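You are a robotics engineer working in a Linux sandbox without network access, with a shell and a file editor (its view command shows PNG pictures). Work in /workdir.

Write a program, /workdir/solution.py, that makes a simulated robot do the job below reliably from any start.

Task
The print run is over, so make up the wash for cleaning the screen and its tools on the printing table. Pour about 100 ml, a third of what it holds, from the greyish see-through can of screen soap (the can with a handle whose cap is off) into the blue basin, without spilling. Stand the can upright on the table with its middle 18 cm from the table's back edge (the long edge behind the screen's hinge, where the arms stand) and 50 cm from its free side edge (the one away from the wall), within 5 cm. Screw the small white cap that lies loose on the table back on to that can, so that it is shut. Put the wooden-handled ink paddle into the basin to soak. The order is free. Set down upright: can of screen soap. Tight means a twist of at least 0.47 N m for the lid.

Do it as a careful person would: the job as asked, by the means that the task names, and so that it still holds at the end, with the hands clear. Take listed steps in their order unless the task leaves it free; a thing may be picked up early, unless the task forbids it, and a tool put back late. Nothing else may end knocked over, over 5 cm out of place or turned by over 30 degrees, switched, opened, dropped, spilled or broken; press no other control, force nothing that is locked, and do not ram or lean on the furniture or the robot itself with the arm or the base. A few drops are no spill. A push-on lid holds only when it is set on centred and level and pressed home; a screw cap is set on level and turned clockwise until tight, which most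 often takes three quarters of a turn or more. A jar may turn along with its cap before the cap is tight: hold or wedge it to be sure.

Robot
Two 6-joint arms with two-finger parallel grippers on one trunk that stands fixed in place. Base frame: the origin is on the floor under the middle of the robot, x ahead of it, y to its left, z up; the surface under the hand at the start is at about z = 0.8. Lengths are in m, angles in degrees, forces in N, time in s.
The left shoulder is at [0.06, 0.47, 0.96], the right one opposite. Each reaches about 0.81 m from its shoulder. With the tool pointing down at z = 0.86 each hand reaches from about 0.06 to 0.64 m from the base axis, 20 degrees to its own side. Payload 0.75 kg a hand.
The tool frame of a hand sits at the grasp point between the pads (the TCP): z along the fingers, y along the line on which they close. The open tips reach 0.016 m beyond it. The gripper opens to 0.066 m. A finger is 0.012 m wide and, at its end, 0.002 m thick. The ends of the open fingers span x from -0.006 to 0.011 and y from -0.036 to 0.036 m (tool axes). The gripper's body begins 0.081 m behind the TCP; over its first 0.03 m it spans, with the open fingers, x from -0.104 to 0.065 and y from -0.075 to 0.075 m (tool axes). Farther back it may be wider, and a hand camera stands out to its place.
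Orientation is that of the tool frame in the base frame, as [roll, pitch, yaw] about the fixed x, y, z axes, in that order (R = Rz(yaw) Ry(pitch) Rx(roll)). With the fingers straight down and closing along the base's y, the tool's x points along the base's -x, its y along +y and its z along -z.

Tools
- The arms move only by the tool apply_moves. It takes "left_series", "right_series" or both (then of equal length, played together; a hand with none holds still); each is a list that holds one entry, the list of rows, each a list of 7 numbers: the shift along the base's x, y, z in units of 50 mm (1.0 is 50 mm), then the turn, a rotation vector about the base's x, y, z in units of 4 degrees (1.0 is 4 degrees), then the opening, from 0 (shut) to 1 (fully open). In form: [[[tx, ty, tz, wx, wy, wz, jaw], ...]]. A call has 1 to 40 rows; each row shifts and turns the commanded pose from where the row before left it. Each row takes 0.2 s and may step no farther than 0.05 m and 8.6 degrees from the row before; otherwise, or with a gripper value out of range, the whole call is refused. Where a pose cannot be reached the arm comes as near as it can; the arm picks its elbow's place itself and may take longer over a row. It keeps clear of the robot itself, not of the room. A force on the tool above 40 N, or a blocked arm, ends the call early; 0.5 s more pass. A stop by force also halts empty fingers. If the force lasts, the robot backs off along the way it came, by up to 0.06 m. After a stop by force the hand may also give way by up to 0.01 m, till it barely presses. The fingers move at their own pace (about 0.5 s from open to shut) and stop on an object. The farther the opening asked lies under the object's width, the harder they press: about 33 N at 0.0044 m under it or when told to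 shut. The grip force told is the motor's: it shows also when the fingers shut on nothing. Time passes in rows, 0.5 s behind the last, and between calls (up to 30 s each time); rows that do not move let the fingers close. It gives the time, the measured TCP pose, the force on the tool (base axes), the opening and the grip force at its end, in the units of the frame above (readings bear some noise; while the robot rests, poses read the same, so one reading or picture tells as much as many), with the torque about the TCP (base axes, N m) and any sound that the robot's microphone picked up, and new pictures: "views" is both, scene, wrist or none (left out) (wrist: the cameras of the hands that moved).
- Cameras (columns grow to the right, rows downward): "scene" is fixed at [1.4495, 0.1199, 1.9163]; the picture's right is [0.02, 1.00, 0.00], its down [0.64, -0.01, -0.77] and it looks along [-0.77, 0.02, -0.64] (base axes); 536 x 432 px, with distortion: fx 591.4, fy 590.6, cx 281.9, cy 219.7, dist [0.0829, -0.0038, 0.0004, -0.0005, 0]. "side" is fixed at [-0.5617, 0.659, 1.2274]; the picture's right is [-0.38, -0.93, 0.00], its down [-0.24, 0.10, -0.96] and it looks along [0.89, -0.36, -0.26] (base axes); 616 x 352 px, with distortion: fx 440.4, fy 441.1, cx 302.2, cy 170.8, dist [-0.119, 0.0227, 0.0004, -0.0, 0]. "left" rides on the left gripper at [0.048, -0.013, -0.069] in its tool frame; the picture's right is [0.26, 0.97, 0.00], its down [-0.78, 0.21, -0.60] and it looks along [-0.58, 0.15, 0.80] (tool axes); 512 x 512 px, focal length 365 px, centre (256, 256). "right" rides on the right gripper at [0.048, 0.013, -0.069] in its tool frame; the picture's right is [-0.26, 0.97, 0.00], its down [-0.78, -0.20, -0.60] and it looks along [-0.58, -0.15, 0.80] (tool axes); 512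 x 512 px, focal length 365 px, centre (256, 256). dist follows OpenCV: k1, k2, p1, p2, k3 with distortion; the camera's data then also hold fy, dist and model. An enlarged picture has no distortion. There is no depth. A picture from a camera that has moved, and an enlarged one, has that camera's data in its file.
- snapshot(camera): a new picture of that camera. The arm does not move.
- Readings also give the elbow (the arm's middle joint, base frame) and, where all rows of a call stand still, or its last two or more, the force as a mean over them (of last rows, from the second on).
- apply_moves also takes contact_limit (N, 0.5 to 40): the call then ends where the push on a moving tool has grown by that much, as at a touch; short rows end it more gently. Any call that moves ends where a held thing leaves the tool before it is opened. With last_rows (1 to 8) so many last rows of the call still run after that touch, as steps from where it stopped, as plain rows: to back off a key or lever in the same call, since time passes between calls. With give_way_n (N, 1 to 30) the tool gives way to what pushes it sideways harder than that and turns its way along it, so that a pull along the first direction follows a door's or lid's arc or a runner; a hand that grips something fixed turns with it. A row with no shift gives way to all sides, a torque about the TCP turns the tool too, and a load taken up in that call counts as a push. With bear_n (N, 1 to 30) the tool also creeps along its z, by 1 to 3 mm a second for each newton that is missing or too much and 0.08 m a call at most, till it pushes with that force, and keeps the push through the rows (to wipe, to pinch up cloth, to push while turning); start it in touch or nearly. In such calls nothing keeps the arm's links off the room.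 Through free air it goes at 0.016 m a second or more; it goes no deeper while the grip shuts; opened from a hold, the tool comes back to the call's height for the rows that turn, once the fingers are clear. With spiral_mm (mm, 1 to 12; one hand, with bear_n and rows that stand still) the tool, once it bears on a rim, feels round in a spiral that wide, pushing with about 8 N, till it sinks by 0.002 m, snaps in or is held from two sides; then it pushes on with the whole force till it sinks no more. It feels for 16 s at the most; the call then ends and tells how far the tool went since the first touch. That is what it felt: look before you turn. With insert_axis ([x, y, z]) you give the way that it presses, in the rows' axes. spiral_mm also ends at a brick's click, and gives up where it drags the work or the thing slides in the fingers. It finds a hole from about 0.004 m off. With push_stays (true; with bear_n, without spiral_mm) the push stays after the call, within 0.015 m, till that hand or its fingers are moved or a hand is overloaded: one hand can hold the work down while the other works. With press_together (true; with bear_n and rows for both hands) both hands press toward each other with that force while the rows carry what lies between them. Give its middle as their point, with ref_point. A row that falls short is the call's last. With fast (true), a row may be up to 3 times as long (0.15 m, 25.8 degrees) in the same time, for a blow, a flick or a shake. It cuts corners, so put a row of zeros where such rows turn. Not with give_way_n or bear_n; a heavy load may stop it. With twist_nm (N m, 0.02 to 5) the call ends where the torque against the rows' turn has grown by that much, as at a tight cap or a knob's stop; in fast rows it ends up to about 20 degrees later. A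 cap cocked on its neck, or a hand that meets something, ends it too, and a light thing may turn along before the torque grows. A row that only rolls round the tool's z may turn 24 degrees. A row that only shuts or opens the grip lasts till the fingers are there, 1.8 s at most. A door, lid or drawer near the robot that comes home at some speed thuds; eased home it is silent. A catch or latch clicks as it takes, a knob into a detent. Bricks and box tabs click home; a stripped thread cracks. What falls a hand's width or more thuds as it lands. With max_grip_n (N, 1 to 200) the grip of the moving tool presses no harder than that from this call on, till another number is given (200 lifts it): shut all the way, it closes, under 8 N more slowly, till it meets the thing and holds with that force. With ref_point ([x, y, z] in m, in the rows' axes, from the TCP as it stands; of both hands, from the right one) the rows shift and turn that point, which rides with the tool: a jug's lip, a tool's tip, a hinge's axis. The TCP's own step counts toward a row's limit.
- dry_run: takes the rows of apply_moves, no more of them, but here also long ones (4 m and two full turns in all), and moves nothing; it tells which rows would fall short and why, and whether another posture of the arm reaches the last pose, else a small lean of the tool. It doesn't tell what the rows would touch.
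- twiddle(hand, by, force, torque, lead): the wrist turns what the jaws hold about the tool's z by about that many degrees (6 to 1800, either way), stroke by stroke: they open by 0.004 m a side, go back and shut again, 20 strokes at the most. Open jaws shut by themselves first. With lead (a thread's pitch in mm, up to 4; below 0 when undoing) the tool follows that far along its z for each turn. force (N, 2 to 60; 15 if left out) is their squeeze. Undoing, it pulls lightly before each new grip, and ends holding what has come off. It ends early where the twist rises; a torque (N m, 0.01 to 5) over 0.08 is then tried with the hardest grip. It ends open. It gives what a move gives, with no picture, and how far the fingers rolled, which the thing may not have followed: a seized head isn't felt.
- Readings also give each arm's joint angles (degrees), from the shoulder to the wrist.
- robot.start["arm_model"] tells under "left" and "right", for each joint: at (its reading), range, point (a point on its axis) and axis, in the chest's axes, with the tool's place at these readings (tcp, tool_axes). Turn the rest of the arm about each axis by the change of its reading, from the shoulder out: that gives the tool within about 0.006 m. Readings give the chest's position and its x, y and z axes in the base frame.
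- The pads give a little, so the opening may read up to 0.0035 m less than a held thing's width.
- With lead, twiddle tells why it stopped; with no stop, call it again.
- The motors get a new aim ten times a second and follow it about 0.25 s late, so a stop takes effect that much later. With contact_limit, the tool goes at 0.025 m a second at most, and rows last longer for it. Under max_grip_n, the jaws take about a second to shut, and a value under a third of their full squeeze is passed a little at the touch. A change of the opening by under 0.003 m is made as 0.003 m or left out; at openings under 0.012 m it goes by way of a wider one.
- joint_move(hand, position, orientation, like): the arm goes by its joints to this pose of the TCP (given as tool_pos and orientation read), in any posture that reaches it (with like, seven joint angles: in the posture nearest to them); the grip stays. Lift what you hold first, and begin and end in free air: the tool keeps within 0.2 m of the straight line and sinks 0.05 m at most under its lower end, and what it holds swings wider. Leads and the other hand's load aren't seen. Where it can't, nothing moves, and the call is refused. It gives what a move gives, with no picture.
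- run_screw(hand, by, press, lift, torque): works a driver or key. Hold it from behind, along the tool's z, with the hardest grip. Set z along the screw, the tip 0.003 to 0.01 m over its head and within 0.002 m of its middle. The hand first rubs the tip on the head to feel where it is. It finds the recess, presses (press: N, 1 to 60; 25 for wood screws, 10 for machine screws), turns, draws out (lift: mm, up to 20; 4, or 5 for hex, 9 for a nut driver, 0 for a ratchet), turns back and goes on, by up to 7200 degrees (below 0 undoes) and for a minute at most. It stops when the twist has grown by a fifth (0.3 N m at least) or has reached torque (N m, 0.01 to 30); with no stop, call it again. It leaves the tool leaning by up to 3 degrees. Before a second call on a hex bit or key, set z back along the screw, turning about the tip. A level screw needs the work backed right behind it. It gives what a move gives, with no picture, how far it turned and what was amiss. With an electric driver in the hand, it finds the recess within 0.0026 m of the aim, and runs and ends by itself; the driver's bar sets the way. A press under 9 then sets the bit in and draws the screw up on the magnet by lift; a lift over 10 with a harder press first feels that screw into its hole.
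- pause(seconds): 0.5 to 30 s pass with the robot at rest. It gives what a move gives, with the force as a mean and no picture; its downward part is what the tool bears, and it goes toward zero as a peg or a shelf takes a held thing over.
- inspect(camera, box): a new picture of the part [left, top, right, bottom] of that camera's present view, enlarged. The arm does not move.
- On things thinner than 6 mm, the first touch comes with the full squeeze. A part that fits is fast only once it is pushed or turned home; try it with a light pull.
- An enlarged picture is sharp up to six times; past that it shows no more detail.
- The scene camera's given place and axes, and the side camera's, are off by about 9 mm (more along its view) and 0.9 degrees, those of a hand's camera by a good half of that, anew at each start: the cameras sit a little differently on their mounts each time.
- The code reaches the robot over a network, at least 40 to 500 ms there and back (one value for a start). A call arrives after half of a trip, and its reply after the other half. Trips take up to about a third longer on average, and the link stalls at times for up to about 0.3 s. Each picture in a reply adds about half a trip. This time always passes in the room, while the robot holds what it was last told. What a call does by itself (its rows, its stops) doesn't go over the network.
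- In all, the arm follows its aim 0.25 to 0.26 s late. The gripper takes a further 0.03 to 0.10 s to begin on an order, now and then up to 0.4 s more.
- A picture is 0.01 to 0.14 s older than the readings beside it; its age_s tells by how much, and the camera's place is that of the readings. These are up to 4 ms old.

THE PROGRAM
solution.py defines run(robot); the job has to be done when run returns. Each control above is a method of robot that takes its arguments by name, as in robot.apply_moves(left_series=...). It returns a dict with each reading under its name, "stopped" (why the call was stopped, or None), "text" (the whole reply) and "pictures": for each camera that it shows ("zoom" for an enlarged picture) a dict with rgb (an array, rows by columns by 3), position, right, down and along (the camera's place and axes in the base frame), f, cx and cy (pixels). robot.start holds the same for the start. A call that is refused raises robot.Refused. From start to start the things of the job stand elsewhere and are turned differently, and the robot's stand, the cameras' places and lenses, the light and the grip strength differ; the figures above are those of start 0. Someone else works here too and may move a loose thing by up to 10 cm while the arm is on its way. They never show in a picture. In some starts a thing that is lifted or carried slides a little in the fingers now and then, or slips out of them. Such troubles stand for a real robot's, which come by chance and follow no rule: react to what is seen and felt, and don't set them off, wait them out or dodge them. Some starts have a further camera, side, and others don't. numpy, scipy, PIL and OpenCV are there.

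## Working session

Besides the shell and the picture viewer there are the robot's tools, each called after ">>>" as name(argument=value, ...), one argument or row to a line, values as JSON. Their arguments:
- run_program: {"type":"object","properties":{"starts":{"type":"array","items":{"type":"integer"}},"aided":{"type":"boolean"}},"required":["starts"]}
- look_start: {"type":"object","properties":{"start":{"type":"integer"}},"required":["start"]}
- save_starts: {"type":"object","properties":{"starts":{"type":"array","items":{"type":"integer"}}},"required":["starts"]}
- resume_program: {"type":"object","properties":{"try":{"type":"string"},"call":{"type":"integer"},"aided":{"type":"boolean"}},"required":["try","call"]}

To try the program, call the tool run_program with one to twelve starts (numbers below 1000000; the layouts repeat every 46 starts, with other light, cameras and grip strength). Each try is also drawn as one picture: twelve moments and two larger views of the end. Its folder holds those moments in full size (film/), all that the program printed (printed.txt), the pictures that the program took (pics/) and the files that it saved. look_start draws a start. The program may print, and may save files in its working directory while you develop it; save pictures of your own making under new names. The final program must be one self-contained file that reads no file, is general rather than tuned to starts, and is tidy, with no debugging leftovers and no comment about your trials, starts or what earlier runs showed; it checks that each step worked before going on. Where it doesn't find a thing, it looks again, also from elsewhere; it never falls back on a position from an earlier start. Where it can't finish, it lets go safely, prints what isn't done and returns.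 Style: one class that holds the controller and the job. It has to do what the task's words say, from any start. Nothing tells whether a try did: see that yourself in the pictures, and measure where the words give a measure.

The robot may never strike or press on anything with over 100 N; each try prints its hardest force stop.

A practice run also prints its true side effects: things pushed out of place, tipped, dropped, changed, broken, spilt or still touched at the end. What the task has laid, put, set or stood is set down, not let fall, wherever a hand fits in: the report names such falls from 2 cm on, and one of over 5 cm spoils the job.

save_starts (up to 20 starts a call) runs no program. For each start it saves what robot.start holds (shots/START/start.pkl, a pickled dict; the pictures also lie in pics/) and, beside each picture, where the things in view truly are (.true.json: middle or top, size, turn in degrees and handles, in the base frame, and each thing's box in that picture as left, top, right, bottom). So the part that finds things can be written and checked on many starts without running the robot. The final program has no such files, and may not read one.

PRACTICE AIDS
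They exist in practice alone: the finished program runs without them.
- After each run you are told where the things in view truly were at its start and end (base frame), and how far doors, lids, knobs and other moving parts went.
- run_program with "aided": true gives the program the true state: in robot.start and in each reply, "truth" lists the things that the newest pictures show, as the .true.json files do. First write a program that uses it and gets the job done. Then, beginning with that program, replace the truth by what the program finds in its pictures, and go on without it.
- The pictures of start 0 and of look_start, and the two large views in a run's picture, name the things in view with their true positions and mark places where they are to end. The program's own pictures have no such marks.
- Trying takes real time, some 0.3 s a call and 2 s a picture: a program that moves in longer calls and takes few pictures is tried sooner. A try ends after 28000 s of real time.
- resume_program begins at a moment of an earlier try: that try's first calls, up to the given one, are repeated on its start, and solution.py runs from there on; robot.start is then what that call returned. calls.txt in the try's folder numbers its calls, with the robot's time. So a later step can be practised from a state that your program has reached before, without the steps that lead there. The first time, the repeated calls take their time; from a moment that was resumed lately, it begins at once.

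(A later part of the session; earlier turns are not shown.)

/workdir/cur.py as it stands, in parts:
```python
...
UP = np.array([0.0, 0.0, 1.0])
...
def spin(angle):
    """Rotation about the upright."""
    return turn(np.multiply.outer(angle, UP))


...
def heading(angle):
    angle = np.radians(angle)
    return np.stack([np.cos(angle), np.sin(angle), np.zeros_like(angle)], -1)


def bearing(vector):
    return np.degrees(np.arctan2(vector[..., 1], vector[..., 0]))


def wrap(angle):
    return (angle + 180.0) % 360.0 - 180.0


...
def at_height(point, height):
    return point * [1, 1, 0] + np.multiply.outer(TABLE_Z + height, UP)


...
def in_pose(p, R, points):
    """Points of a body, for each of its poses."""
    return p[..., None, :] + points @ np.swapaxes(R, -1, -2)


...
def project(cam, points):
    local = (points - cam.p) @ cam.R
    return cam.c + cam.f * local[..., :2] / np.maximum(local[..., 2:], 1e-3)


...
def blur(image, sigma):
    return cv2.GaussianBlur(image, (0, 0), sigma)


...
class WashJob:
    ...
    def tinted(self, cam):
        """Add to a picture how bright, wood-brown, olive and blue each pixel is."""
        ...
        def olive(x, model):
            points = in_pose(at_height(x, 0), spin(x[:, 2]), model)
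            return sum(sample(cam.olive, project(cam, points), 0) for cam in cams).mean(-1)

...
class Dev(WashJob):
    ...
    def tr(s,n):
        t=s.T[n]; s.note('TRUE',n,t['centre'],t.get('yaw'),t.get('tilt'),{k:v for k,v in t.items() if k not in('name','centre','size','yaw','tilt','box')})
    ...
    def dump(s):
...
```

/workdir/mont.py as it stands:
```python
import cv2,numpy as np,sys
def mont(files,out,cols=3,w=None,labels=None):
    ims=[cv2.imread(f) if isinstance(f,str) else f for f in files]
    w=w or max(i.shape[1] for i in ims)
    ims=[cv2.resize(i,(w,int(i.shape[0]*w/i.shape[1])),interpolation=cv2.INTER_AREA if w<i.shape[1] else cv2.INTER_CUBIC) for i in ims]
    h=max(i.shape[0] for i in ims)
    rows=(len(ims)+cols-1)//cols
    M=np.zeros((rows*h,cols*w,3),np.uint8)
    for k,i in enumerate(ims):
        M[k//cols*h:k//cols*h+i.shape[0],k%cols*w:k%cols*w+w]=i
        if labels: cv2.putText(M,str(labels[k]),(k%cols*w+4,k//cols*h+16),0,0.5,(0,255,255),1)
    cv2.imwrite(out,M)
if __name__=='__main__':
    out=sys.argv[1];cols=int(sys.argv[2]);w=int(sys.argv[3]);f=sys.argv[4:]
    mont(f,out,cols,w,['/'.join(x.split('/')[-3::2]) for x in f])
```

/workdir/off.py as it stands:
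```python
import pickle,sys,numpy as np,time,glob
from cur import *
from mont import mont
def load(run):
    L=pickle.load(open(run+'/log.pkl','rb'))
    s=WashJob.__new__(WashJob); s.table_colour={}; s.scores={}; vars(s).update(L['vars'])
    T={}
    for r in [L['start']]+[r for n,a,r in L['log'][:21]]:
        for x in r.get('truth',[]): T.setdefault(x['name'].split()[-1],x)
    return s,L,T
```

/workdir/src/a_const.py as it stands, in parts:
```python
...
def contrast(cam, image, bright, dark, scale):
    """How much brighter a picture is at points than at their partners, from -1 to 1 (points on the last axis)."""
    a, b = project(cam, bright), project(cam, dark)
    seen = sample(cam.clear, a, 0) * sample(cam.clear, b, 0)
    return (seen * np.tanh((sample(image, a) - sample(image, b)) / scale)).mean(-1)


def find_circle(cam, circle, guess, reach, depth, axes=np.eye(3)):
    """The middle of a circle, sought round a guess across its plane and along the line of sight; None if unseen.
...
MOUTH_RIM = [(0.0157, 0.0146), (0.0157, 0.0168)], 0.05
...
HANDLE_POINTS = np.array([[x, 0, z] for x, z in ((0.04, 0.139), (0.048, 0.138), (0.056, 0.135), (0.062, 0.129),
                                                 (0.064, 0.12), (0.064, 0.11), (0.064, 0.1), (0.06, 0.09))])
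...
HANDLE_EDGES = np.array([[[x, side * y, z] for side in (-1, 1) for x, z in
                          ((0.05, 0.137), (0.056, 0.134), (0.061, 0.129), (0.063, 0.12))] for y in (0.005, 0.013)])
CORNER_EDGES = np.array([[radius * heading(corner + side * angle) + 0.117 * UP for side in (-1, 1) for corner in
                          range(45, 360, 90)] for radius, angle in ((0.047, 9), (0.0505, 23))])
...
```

View /workdir/v/a.png

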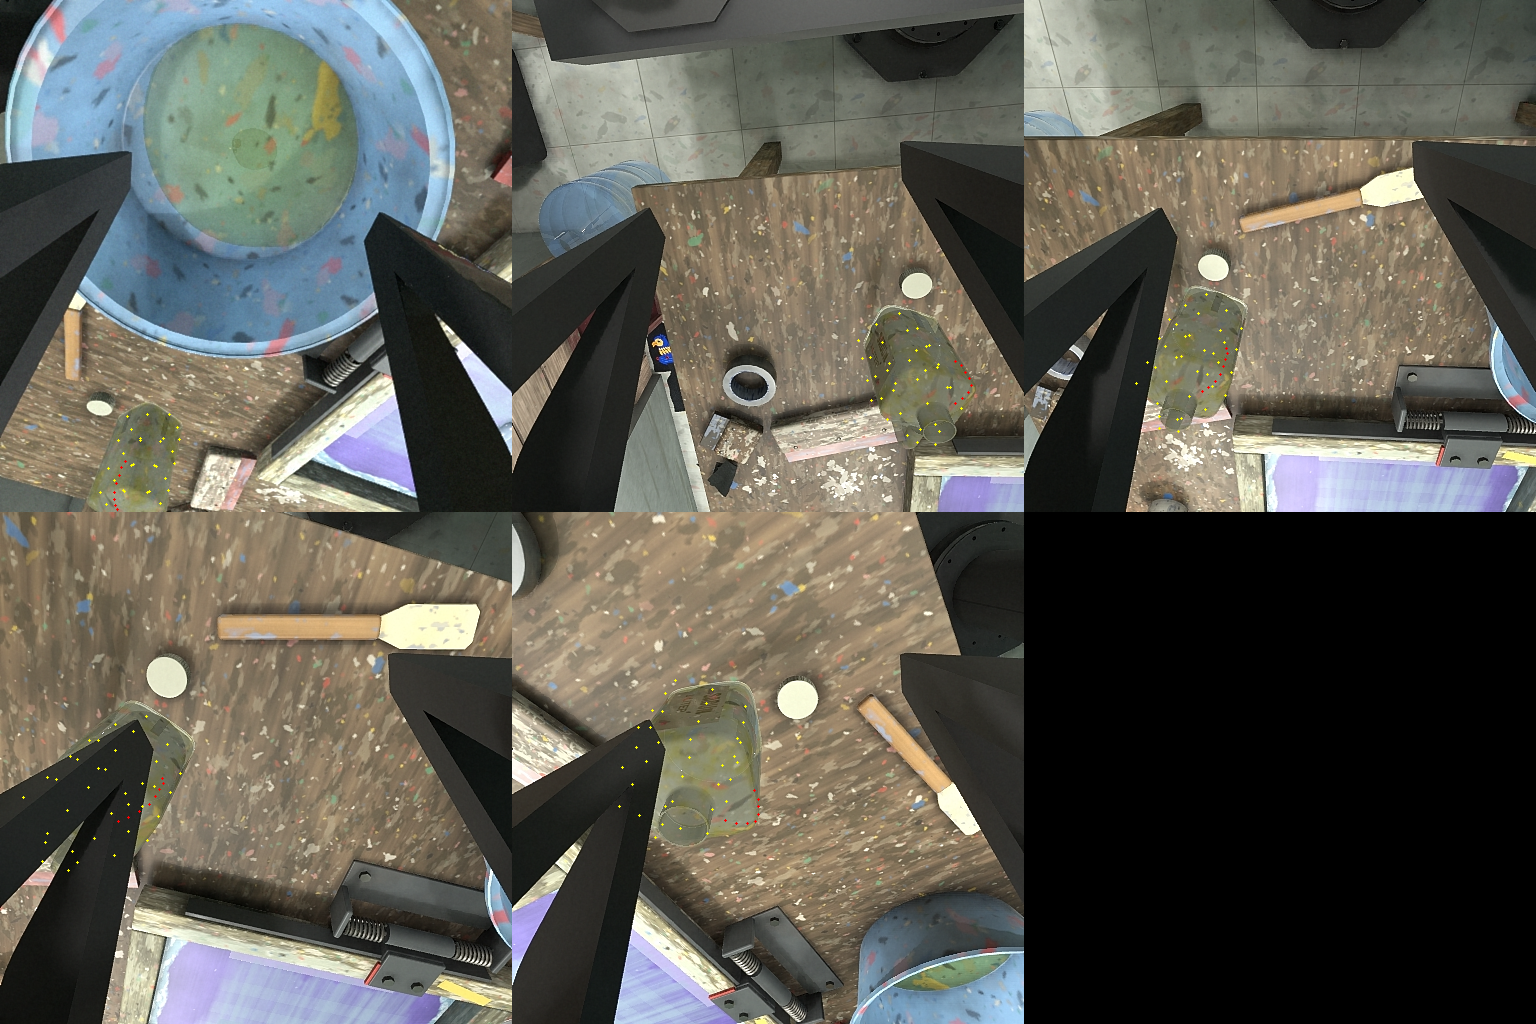

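```bash
cd /workdir && cat > q26.py <<'E'
from off import *
res=[]
for run in sys.argv[1:]:
    s,L,T=load(run); tr={}; cur=T['soap']
    for k,(n,a,r) in enumerate(L['log']):
        for x in r.get('truth',[]):
            if x['name'].endswith('soap'): tr[k+1]=x
    for k,c in L['cams']:
        t=tr.get(k)
        if t is None or not c.located or t['tilt']>1 or t['centre'][2]>.884: continue
        place=at_height(np.array(t['centre'])-0.0145*heading(t['yaw']),0); top=at_height(place,.163); v=c.p-top; d=np.linalg.norm(v); u=project(c,top)
        if d>.36 or not (40<u[0]<470 and 40<u[1]<470): continue
        c=s.tinted(c); m=find_circle(c,MOUTH_RIM,top,0.012,0.002)
        if m is None: continue
        place=at_height(m,0); turns=np.arange(0,360,3.)
        H,C=(contrast(c,c.green,*(in_pose(place,spin(turns),side) for side in e),0.04) for e in(HANDLE_EDGES,CORNER_EDGES))
        fit=H+C; e=np.abs(wrap(turns-t['yaw']))
        res.append((np.degrees(np.arcsin(v[2]/d)),d,e[fit.argmax()],fit[e<20].max(),fit[e>45].max(),abs(wrap(bearing(v)-t['yaw']))))
res=np.array(res); pickle.dump(res,open('v/res.pkl','wb'))
for lo,hi in((0,35),(35,50),(50,60),(60,70),(70,80),(80,91)):
  for dl,dh in((0,.13),(.13,.2),(.2,.4)):
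    m=(res[:,0]>=lo)&(res[:,0]<hi)&(res[:,1]>=dl)&(res[:,1]<dh)
    if m.any(): r=res[m]; print(lo,hi,dl,dh,'n',m.sum(),'wrong',(r[:,2]>20).sum(),'true fit',np.round(np.percentile(r[:,3],[0,20,50]),2),'false fit',np.round(np.percentile(r[:,4],[50,80,100]),2),'margin',np.round(np.percentile(r[:,3]-r[:,4],[0,20,50]),2))
E
python3 q26.py runs/019* runs/022*
```

```text
0 35 0 0.13 n 4 wrong 3 true fit [0.34 0.34 0.43] false fit [0.71 0.83 0.93] margin [-0.43 -0.42 -0.36]
0 35 0.13 0.2 n 2 wrong 2 true fit [0.45 0.46 0.48] false fit [0.55 0.57 0.58] margin [-0.14 -0.11 -0.07]
0 35 0.2 0.4 n 5 wrong 3 true fit [0.57 0.64 0.67] false fit [1.   1.03 1.11] margin [-0.54 -0.39 -0.32]
35 50 0 0.13 n 17 wrong 6 true fit [0.06 0.61 1.07] false fit [0.68 0.86 0.99] margin [-0.64 -0.25  0.39]
35 50 0.2 0.4 n 29 wrong 18 true fit [0.32 0.38 0.65] false fit [0.89 1.06 1.16] margin [-0.63 -0.49 -0.15]
50 60 0 0.13 n 18 wrong 8 true fit [0.23 0.44 1.08] false fit [0.85 1.16 1.63] margin [-0.6  -0.23  0.02]
50 60 0.13 0.2 n 2 wrong 1 true fit [0.3  0.47 0.73] false fit [0.89 0.93 0.96] margin [-0.53 -0.38 -0.16]
50 60 0.2 0.4 n 4 wrong 3 true fit [0.57 0.69 0.79] false fit [0.79 0.83 0.88] margin [-0.22 -0.15 -0.04]
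60 70 0 0.13 n 14 wrong 0 true fit [0.63 1.21 1.4 ] false fit [0.95 1.14 1.4 ] margin [0.1  0.2  0.27]
60 70 0.13 0.2 n 12 wrong 1 true fit [0.93 1.57 1.64] false fit [1.15 1.2  1.29] margin [0.07 0.36 0.51]
60 70 0.2 0.4 n 2 wrong 0 true fit [1.18 1.27 1.4 ] false fit [1.   1.06 1.11] margin [0.29 0.33 0.4 ]
70 80 0 0.13 n 17 wrong 2 true fit [0.98 1.23 1.51] false fit [1.02 1.31 1.63] margin [-0.13  0.13  0.37]
70 80 0.13 0.2 n 30 wrong 5 true fit [1.05 1.23 1.53] false fit [1.11 1.34 1.7 ] margin [-0.2   0.07  0.37]
70 80 0.2 0.4 n 2 wrong 0 true fit [1.53 1.56 1.61] false fit [1.13 1.16 1.18] margin [0.44 0.46 0.48]
80 91 0 0.13 n 36 wrong 4 true fit [0.3  1.34 1.61] false fit [1.05 1.37 1.75] margin [-0.3   0.19  0.48]
80 91 0.13 0.2 n 12 wrong 2 true fit [1.34 1.52 1.8 ] false fit [1.17 1.42 1.47] margin [-0.12  0.27  0.62]
```

```bash
cd /workdir && cat > q27.py <<'E'
from off import *
V=[]
for run in sys.argv[1:]:
    s,L,T=load(run); tr={}
    for k,(n,a,r) in enumerate(L['log']):
        for x in r.get('truth',[]):
            if x['name'].endswith('soap'): tr[k+1]=x
    for k,c in L['cams']:
        t=tr.get(k)
        if t is None or not c.located or t['tilt']>1 or t['centre'][2]>.884: continue
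        place=at_height(np.array(t['centre'])-0.0145*heading(t['yaw']),0); top=at_height(place,.163); v=c.p-top; d=np.linalg.norm(v); u=project(c,top)
        if d>.4 or not (40<u[0]<470 and 40<u[1]<470): continue
        c=s.tinted(c); m=find_circle(c,MOUTH_RIM,top,0.012,0.002)
        if m is None: continue
        for a in('shade','bright','wood','blue'): delattr(c,a)
        c.olive=c.olive.astype(np.float32)
        V.append((c,at_height(m,0),t['yaw'],np.degrees(np.arcsin(v[2]/d)),d,run[5:],k))
print(t)
pickle.dump(V,open('v/views.pkl','wb'))
S=[v for v in V if v[3]>65 and v[4]>.12][::4][:12]
mont([np.hstack([cv2.cvtColor(v[0].rgb,cv2.COLOR_RGB2BGR),cv2.cvtColor((v[0].olive*127+128).astype(np.uint8),cv2.COLOR_GRAY2BGR)]) for v in S],'v/a.png',3,600,['%s %d'%v[5:] for v in S])
E
python3 q27.py runs/019* runs/022*
```

```text
{'name': 'can of screen soap', 'centre': [0.55, -0.052, 0.881], 'size': [0.115, 0.086, 0.163], 'yaw': -9.0, 'tilt': 0, 'foot_top_z': [0.8, 0.963]}
```

View /workdir/v/a.png

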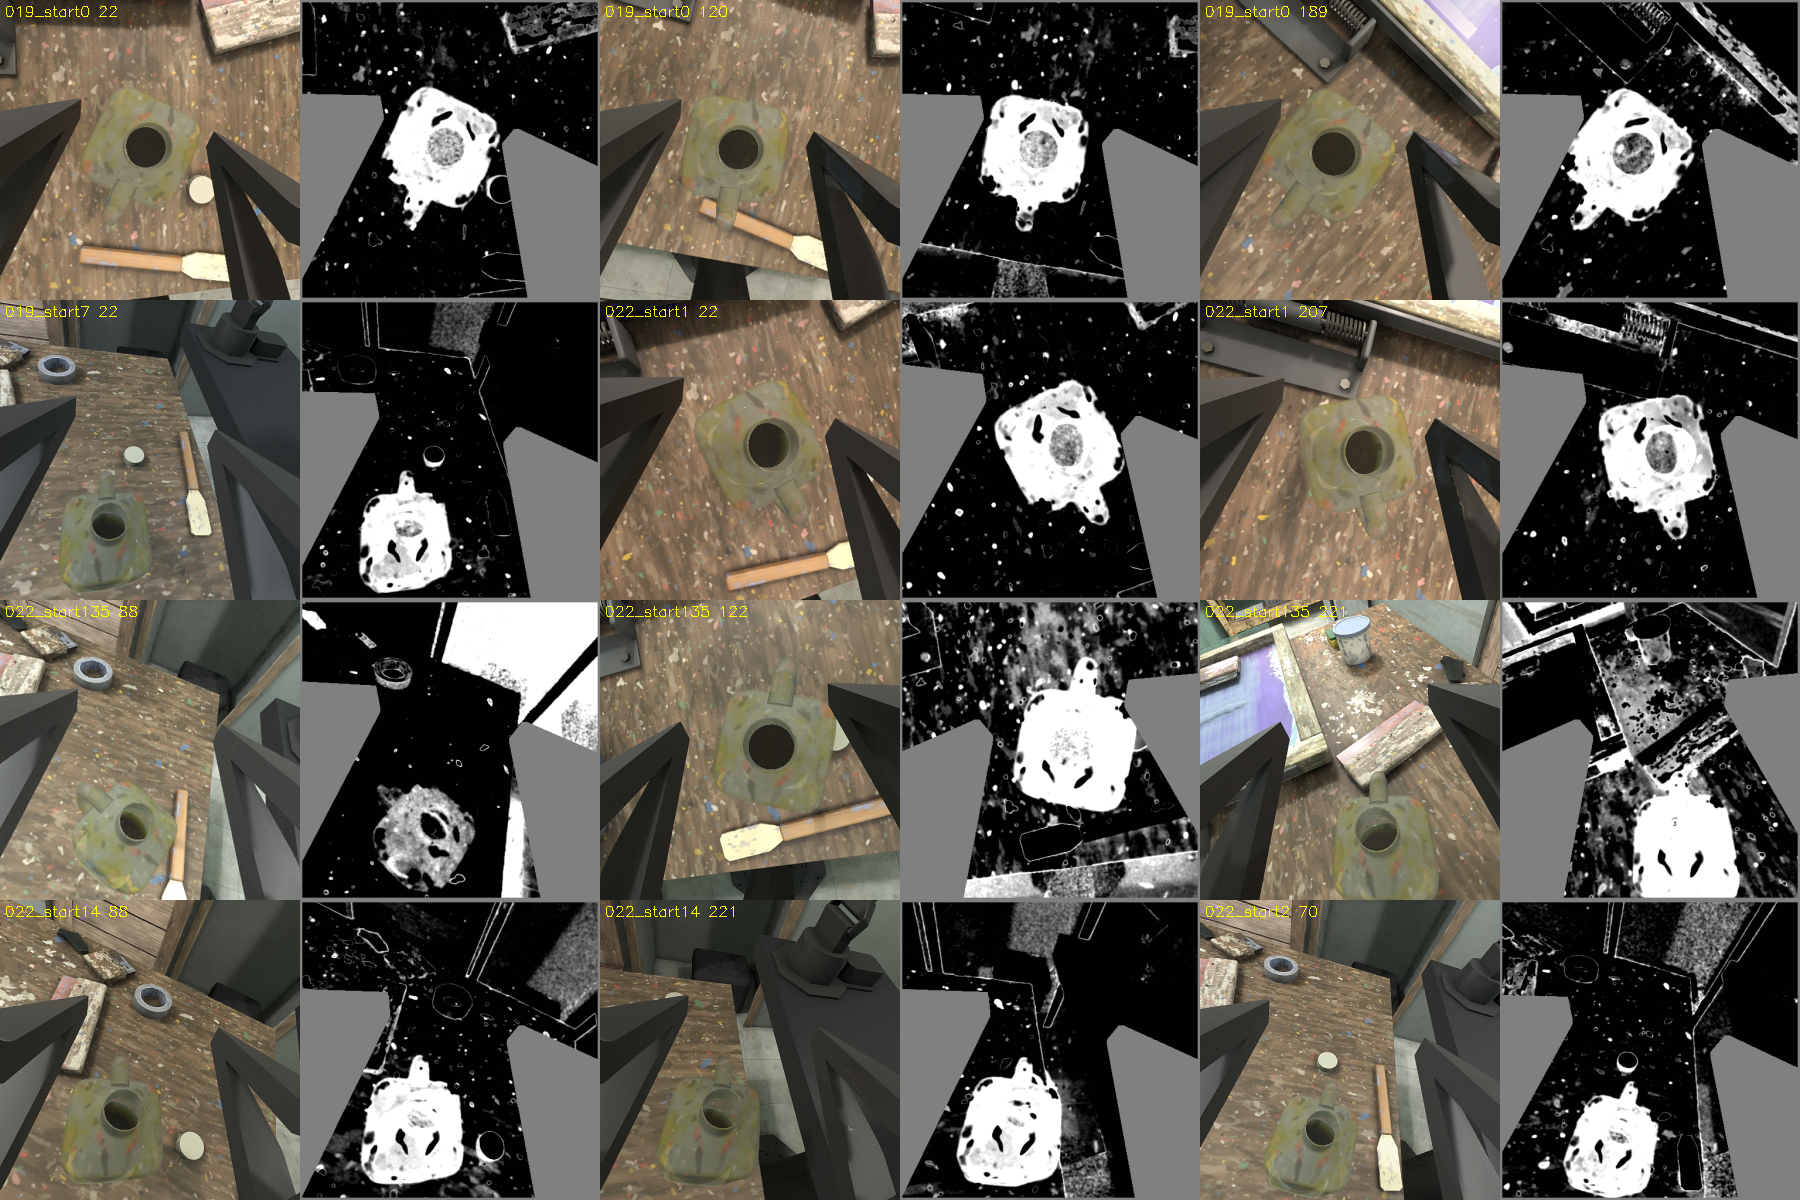

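```bash
cd /workdir && cat > q28.py <<'E'
from off import *
V=pickle.load(open('v/views.pkl','rb'))
def body(a=.043,rc=.02,h=.12):
    ring=np.array([(a-rc)*np.sqrt(2)*heading(c)+rc*heading(c+d) for c in range(45,360,90) for d in(-45,-15,15,45)])
    return np.vstack([ring+.004*UP,ring+h*UP])
def silhouette(cam,place,yaw,B,r,shape,k):
    mask=np.zeros(shape,np.uint8); R=spin(yaw)
    cv2.fillConvexPoly(mask,cv2.convexHull((project(cam,place+B@R.T)*8/k).astype(np.int32)),1,shift=3)
    P=place+HANDLE_POINTS@R.T; w=2*r*cam.f/((P[3]-cam.p)@cam.R[:,2])/k
    cv2.polylines(mask,[(project(cam,P)*8/k).astype(np.int32)],False,1,max(1,int(round(w))),shift=3)
    return mask
def fit(cam,place,B,r,sc=.25):
    k=2; g=cam.green[::k,::k]; clear=cam.clear[::k,::k]
    turns=np.arange(0,360,4.); M=np.array([silhouette(cam,place,t,B,r,g.shape,k) for t in turns])
    share=M.mean(0); core=(share>.99)&(clear>0); rim=(share>0)&(share<.3)&(clear>0)
    if core.sum()<20 or rim.sum()<20: return turns,np.zeros(len(turns))
    a,b=np.median(g[core]),np.median(g[rim])
    v=np.clip((g-(a+b)/2)/(sc*max(a-b,.03)),-1,1)*clear
    area=(cam.f/k*.01/np.linalg.norm(at_height(place,.12)-cam.p))**2
    return turns,M.reshape(len(turns),-1)@v.ravel()/area
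def test(B,r,sc=.25,verbose=False):
    res=[]
    for c,place,yaw,slope,d,run,k in V:
        t,f=fit(c,place,B,r,sc); e=np.abs(wrap(t-yaw)); eb=np.abs(wrap(t-t[f.argmax()]))
        res.append((slope,d,e[f.argmax()],f[e<20].max()-f[e>45].max(),f.max()-f[eb>45].max()))
    res=np.array(res)
    if verbose:
      for lo,hi in((0,35),(35,50),(50,60),(60,70),(70,80),(80,91)):
        for dl,dh in((0,.13),(.13,.4)):
          m=(res[:,0]>=lo)&(res[:,0]<hi)&(res[:,1]>=dl)&(res[:,1]<dh)
          if m.any(): q=res[m]; print(lo,hi,dl,dh,'n',m.sum(),'wrong',(q[:,2]>20).sum(),'err',np.round(np.percentile(q[:,2],[50,80,100])),'margin',np.round(np.percentile(q[:,3],[0,20,50]),2),'wrong margins',np.round(q[q[:,2]>20,4],1))
    return (res[:,2]>20).sum(),np.round(np.percentile(res[:,2],[50,90]),1),np.round(np.percentile(res[:,3],[5,20,50]),2)
if __name__=='__main__':
  t0=time.time(); print(test(body(),.008,verbose=True),time.time()-t0)
  for a,rc,h,r in((.041,.02,.12,.008),(.043,.016,.12,.008),(.043,.024,.12,.008),(.043,.02,.125,.008),(.043,.02,.114,.008),(.043,.02,.12,.007),(.045,.02,.12,.008)): print(a,rc,h,r,test(body(a,rc,h),r))
E
python3 q28.py
```

```text
0 35 0 0.13 n 4 wrong 2 err [28. 57. 64.] margin [-7.51 -6.03 -1.37] wrong margins [4.  6.2]
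0 35 0.13 0.4 n 10 wrong 2 err [  6.  32. 112.] margin [-9.52 -0.8   0.71] wrong margins [6.2 3. ]
35 50 0 0.13 n 17 wrong 3 err [  2.   5. 118.] margin [-12.02   1.01   1.82] wrong margins [11.5  6.6  1.7]
35 50 0.13 0.4 n 33 wrong 14 err [  4.  90. 126.] margin [-7.49 -3.21  0.56] wrong margins [4.5 7.5 7.4 2.5 1.8 0.1 0.  0.2 0.7 0.9 0.2 0.2 1.4 0.3]
50 60 0 0.13 n 18 wrong 4 err [  2.  47. 179.] margin [-9.71  0.15  1.55] wrong margins [0.5 9.1 1.5 1.4]
50 60 0.13 0.4 n 6 wrong 3 err [46. 90. 94.] margin [-10.02  -9.65  -3.2 ] wrong margins [7.8 9.6 8.1]
60 70 0 0.13 n 14 wrong 2 err [  1.   3. 167.] margin [-5.17  1.22  2.16] wrong margins [1.4 1.3]
60 70 0.13 0.4 n 14 wrong 2 err [ 1.  3. 94.] margin [-7.53  1.5   4.69] wrong margins [0.1 7.5]
70 80 0 0.13 n 17 wrong 5 err [  1. 144. 179.] margin [-3.59 -2.74  4.  ] wrong margins [3.6 3.4 3.5 0.1 2.3]
70 80 0.13 0.4 n 32 wrong 8 err [  2.  88. 179.] margin [-4.22 -0.33  2.44] wrong margins [4.2 0.6 0.4 2.3 0.1 2.7 0.6 1.4]
80 91 0 0.13 n 36 wrong 5 err [  1.   3. 179.] margin [-6.17  1.22  2.7 ] wrong margins [3.3 5.2 0.4 1.7 0.2]
80 91 0.13 0.4 n 12 wrong 0 err [1. 1. 2.] margin [1.56 1.92 2.72] wrong margins []
(np.int64(50), array([  2. , 116.8]), array([-6.38, -0.24,  1.99])) 1.739422082901001
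0.041 0.02 0.12 0.008 (np.int64(54), array([  2., 126.]), array([-6.82, -2.03,  1.9 ]))
0.043 0.016 0.12 0.008 (np.int64(49), array([  2. , 110.6]), array([-6.11, -0.32,  1.99]))
0.043 0.024 0.12 0.008 (np.int64(51), array([  2., 126.]), array([-6.58, -0.98,  1.97]))
0.043 0.02 0.125 0.008 (np.int64(56), array([  2., 126.]), array([-6.19, -0.65,  1.53]))
0.043 0.02 0.114 0.008 (np.int64(48), array([ 2. , 99.4]), array([-6.3 , -0.42,  2.36]))
0.043 0.02 0.12 0.007 (np.int64(45), array([ 2. , 93.6]), array([-5.82, -0.11,  2.22]))
0.045 0.02 0.12 0.008 (np.int64(64), array([  3. , 137.2]), array([-6.3 , -1.61,  1.3 ]))
```

```bash
cd /workdir && cat > q29.py <<'E'
from q28 import *
B=body(.043,.018,.116); ims=[];lab=[]
for c,place,yaw,slope,d,run,k in V:
    t,f=fit(c,place,B,.007); e=abs(wrap(t[f.argmax()]-yaw))
    if e>20 and slope>60:
        im=cv2.cvtColor(c.rgb,cv2.COLOR_RGB2BGR).copy(); g=cv2.cvtColor(np.clip(c.green*1200+60,0,255).astype(np.uint8),cv2.COLOR_GRAY2BGR)
        for a,col in((yaw,(0,255,0)),(t[f.argmax()],(0,0,255))):
            m=silhouette(c,place,a,B,.007,(512,512),1); cv2.drawContours(g,cv2.findContours(m,cv2.RETR_LIST,1)[0],-1,col,1)
        ims.append(np.hstack([im,g])); lab.append('%s %d'%(run,k))
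print(len(ims)); mont(ims[::2][:12],'v/a.png',3,600,lab[::2])
E
python3 q29.py
```

```text
17
```

View /workdir/v/a.png

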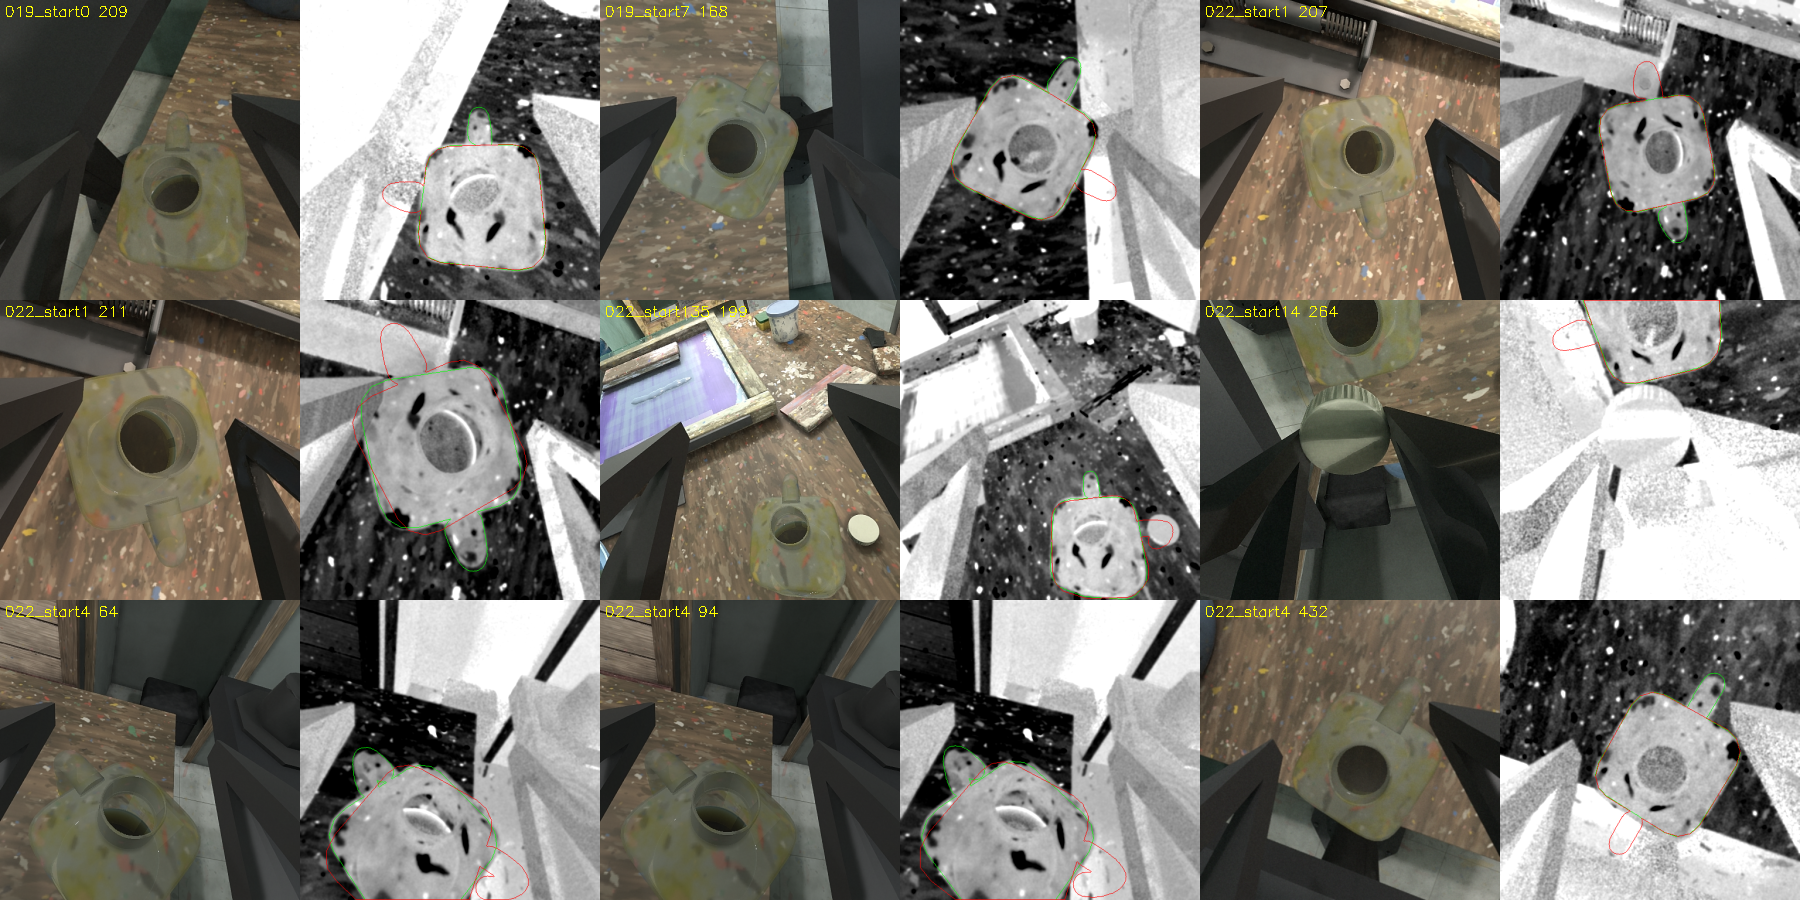

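```bash
cd /workdir && cat > q30.py <<'E'
from off import *
from q28 import V,body,silhouette
TC={}
for v in V:
    c=v[0]
    if v[5] not in TC: TC[v[5]]=pickle.load(open('runs/%s/ck_pour.pkl'%v[5],'rb'))['table_colour']
    light=np.log((blur(c.rgb.astype(np.float32),.6)+8)/(TC[v[5]][c.hand]+8)).astype(np.float32); r,g,b=np.moveaxis(blur(light,1.),2,0)
    c.yellow=g-b; c.lum=g
def fit(cam,place,B,r,mode):
    k=2; g=cam.green[::k,::k]; clear=cam.clear[::k,::k]; y=cam.yellow[::k,::k]; l=cam.lum[::k,::k]
    turns=np.arange(0,360,4.); M=np.array([silhouette(cam,place,t,B,r,g.shape,k) for t in turns])
    share=M.mean(0); core=(share>.99)&(clear>0)
    if core.sum()<20: return turns,np.zeros(len(turns))
    a=np.median(g[core]); ya=np.median(y[core]); la=np.median(l[core])
    if mode[0]==0: v=cam.olive[::k,::k]
    elif mode[0]==1: v=np.clip(np.minimum.reduce([(g-a+mode[1])/.035,(y+.09)/.04,(.4-l)/.1]),-1,1)*clear
    else: v=np.clip(np.minimum.reduce([(g-a+mode[1])/.035,(y-ya+mode[2])/.04,(la+mode[3]-l)/.1]),-1,1)*clear
    area=(cam.f/k*.01/np.linalg.norm(at_height(place,.12)-cam.p))**2
    return turns,M.reshape(len(turns),-1)@v.ravel()/area
def test(mode,verbose=False,B=body(.043,.018,.116),r=.007):
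    res=[]
    for c,place,yaw,slope,d,run,k in V:
        t,f=fit(c,place,B,r,mode); e=np.abs(wrap(t-yaw)); eb=np.abs(wrap(t-t[f.argmax()]))
        res.append((slope,d,e[f.argmax()],f[e<20].max()-f[e>45].max(),f.max()-f[eb>45].max()))
    res=np.array(res)
    if verbose:
      for lo,hi in((0,35),(35,50),(50,60),(60,70),(70,80),(80,91)):
        for dl,dh in((0,.13),(.13,.4)):
          m=(res[:,0]>=lo)&(res[:,0]<hi)&(res[:,1]>=dl)&(res[:,1]<dh)
          if m.any(): q=res[m]; print(lo,hi,dl,dh,'n',m.sum(),'wrong',(q[:,2]>20).sum(),'err',np.round(np.percentile(q[:,2],[50,80,100])),'margin',np.round(np.percentile(q[:,3],[0,20,50]),2),'wrong margins',np.round(q[q[:,2]>20,4],1))
    st=res[:,0]>60
    return (res[:,2]>20).sum(),(res[st,2]>20).sum(),np.round(np.percentile(res[:,2],[50,90]),1),np.round(np.percentile(res[st,3],[0,5,20,50]),2)
if __name__=='__main__':
  for m in((0,),(1,.05),(1,.04),(1,.06),(2,.05,.15,.4),(2,.05,.2,.4),(2,.05,.25,.4),(2,.05,.2,.3),(2,.06,.2,.4)): print(m,test(m))
  test((1,.05),True)
E
python3 q30.py
```

```text
(0,) (np.int64(16), np.int64(8), array([1. , 5.8]), array([-2.73, -1.56,  2.23,  3.77]))
(1, 0.05) (np.int64(18), np.int64(2), array([1., 6.]), array([-1.27,  1.35,  1.97,  3.79]))
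(1, 0.04) (np.int64(31), np.int64(3), array([ 2., 90.]), array([-1.16,  0.66,  1.33,  3.  ]))
(1, 0.06) (np.int64(10), np.int64(2), array([1., 4.]), array([-1.38,  1.75,  2.56,  4.27]))
(2, 0.05, 0.15, 0.4) (np.int64(31), np.int64(9), array([ 2. , 88.8]), array([-4.01, -1.22,  1.86,  3.6 ]))
(2, 0.05, 0.2, 0.4) (np.int64(39), np.int64(14), array([ 2., 90.]), array([-6.34, -2.53,  1.62,  3.42]))
(2, 0.05, 0.25, 0.4) (np.int64(41), np.int64(16), array([ 2. , 91.8]), array([-6.34, -2.93,  1.68,  3.5 ]))
(2, 0.05, 0.2, 0.3) (np.int64(38), np.int64(14), array([ 2. , 91.8]), array([-6.34, -2.53,  1.64,  3.41]))
(2, 0.06, 0.2, 0.4) (np.int64(28), np.int64(12), array([ 2. , 88.8]), array([-5.94, -1.86,  2.04,  3.99]))
0 35 0 0.13 n 4 wrong 2 err [ 90. 176. 177.] margin [-1.55 -1.44  0.5 ] wrong margins [0.8 0.7]
0 35 0.13 0.4 n 10 wrong 7 err [ 97. 116. 179.] margin [-4.11 -3.77 -1.03] wrong margins [3.7 4.1 2.6 2.8 0.7 1.1 0.1]
35 50 0 0.13 n 17 wrong 1 err [  2.   3. 172.] margin [-0.29  1.08  1.84] wrong margins [0.3]
35 50 0.13 0.4 n 33 wrong 4 err [ 2.  3. 82.] margin [-1.5   0.77  1.28] wrong margins [0.8 0.4 0.3 1.1]
50 60 0 0.13 n 18 wrong 1 err [  1.   3. 109.] margin [-1.    0.9   1.91] wrong margins [1.]
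50 60 0.13 0.4 n 6 wrong 1 err [ 2.  2. 89.] margin [-4.17  1.52  1.69] wrong margins [4.2]
60 70 0 0.13 n 14 wrong 0 err [1. 1. 3.] margin [1.39 1.76 2.08] wrong margins []
60 70 0.13 0.4 n 14 wrong 0 err [1. 2. 3.] margin [1.34 2.91 4.34] wrong margins []
70 80 0 0.13 n 17 wrong 0 err [1. 1. 6.] margin [1.49 2.99 4.77] wrong margins []
70 80 0.13 0.4 n 32 wrong 1 err [ 2.  3. 89.] margin [-0.55  1.64  3.22] wrong margins [0.5]
80 91 0 0.13 n 36 wrong 1 err [ 1.  2. 92.] margin [-1.27  2.43  3.9 ] wrong margins [1.1]
80 91 0.13 0.4 n 12 wrong 0 err [1. 1. 2.] margin [1.59 2.14 3.58] wrong margins []
```

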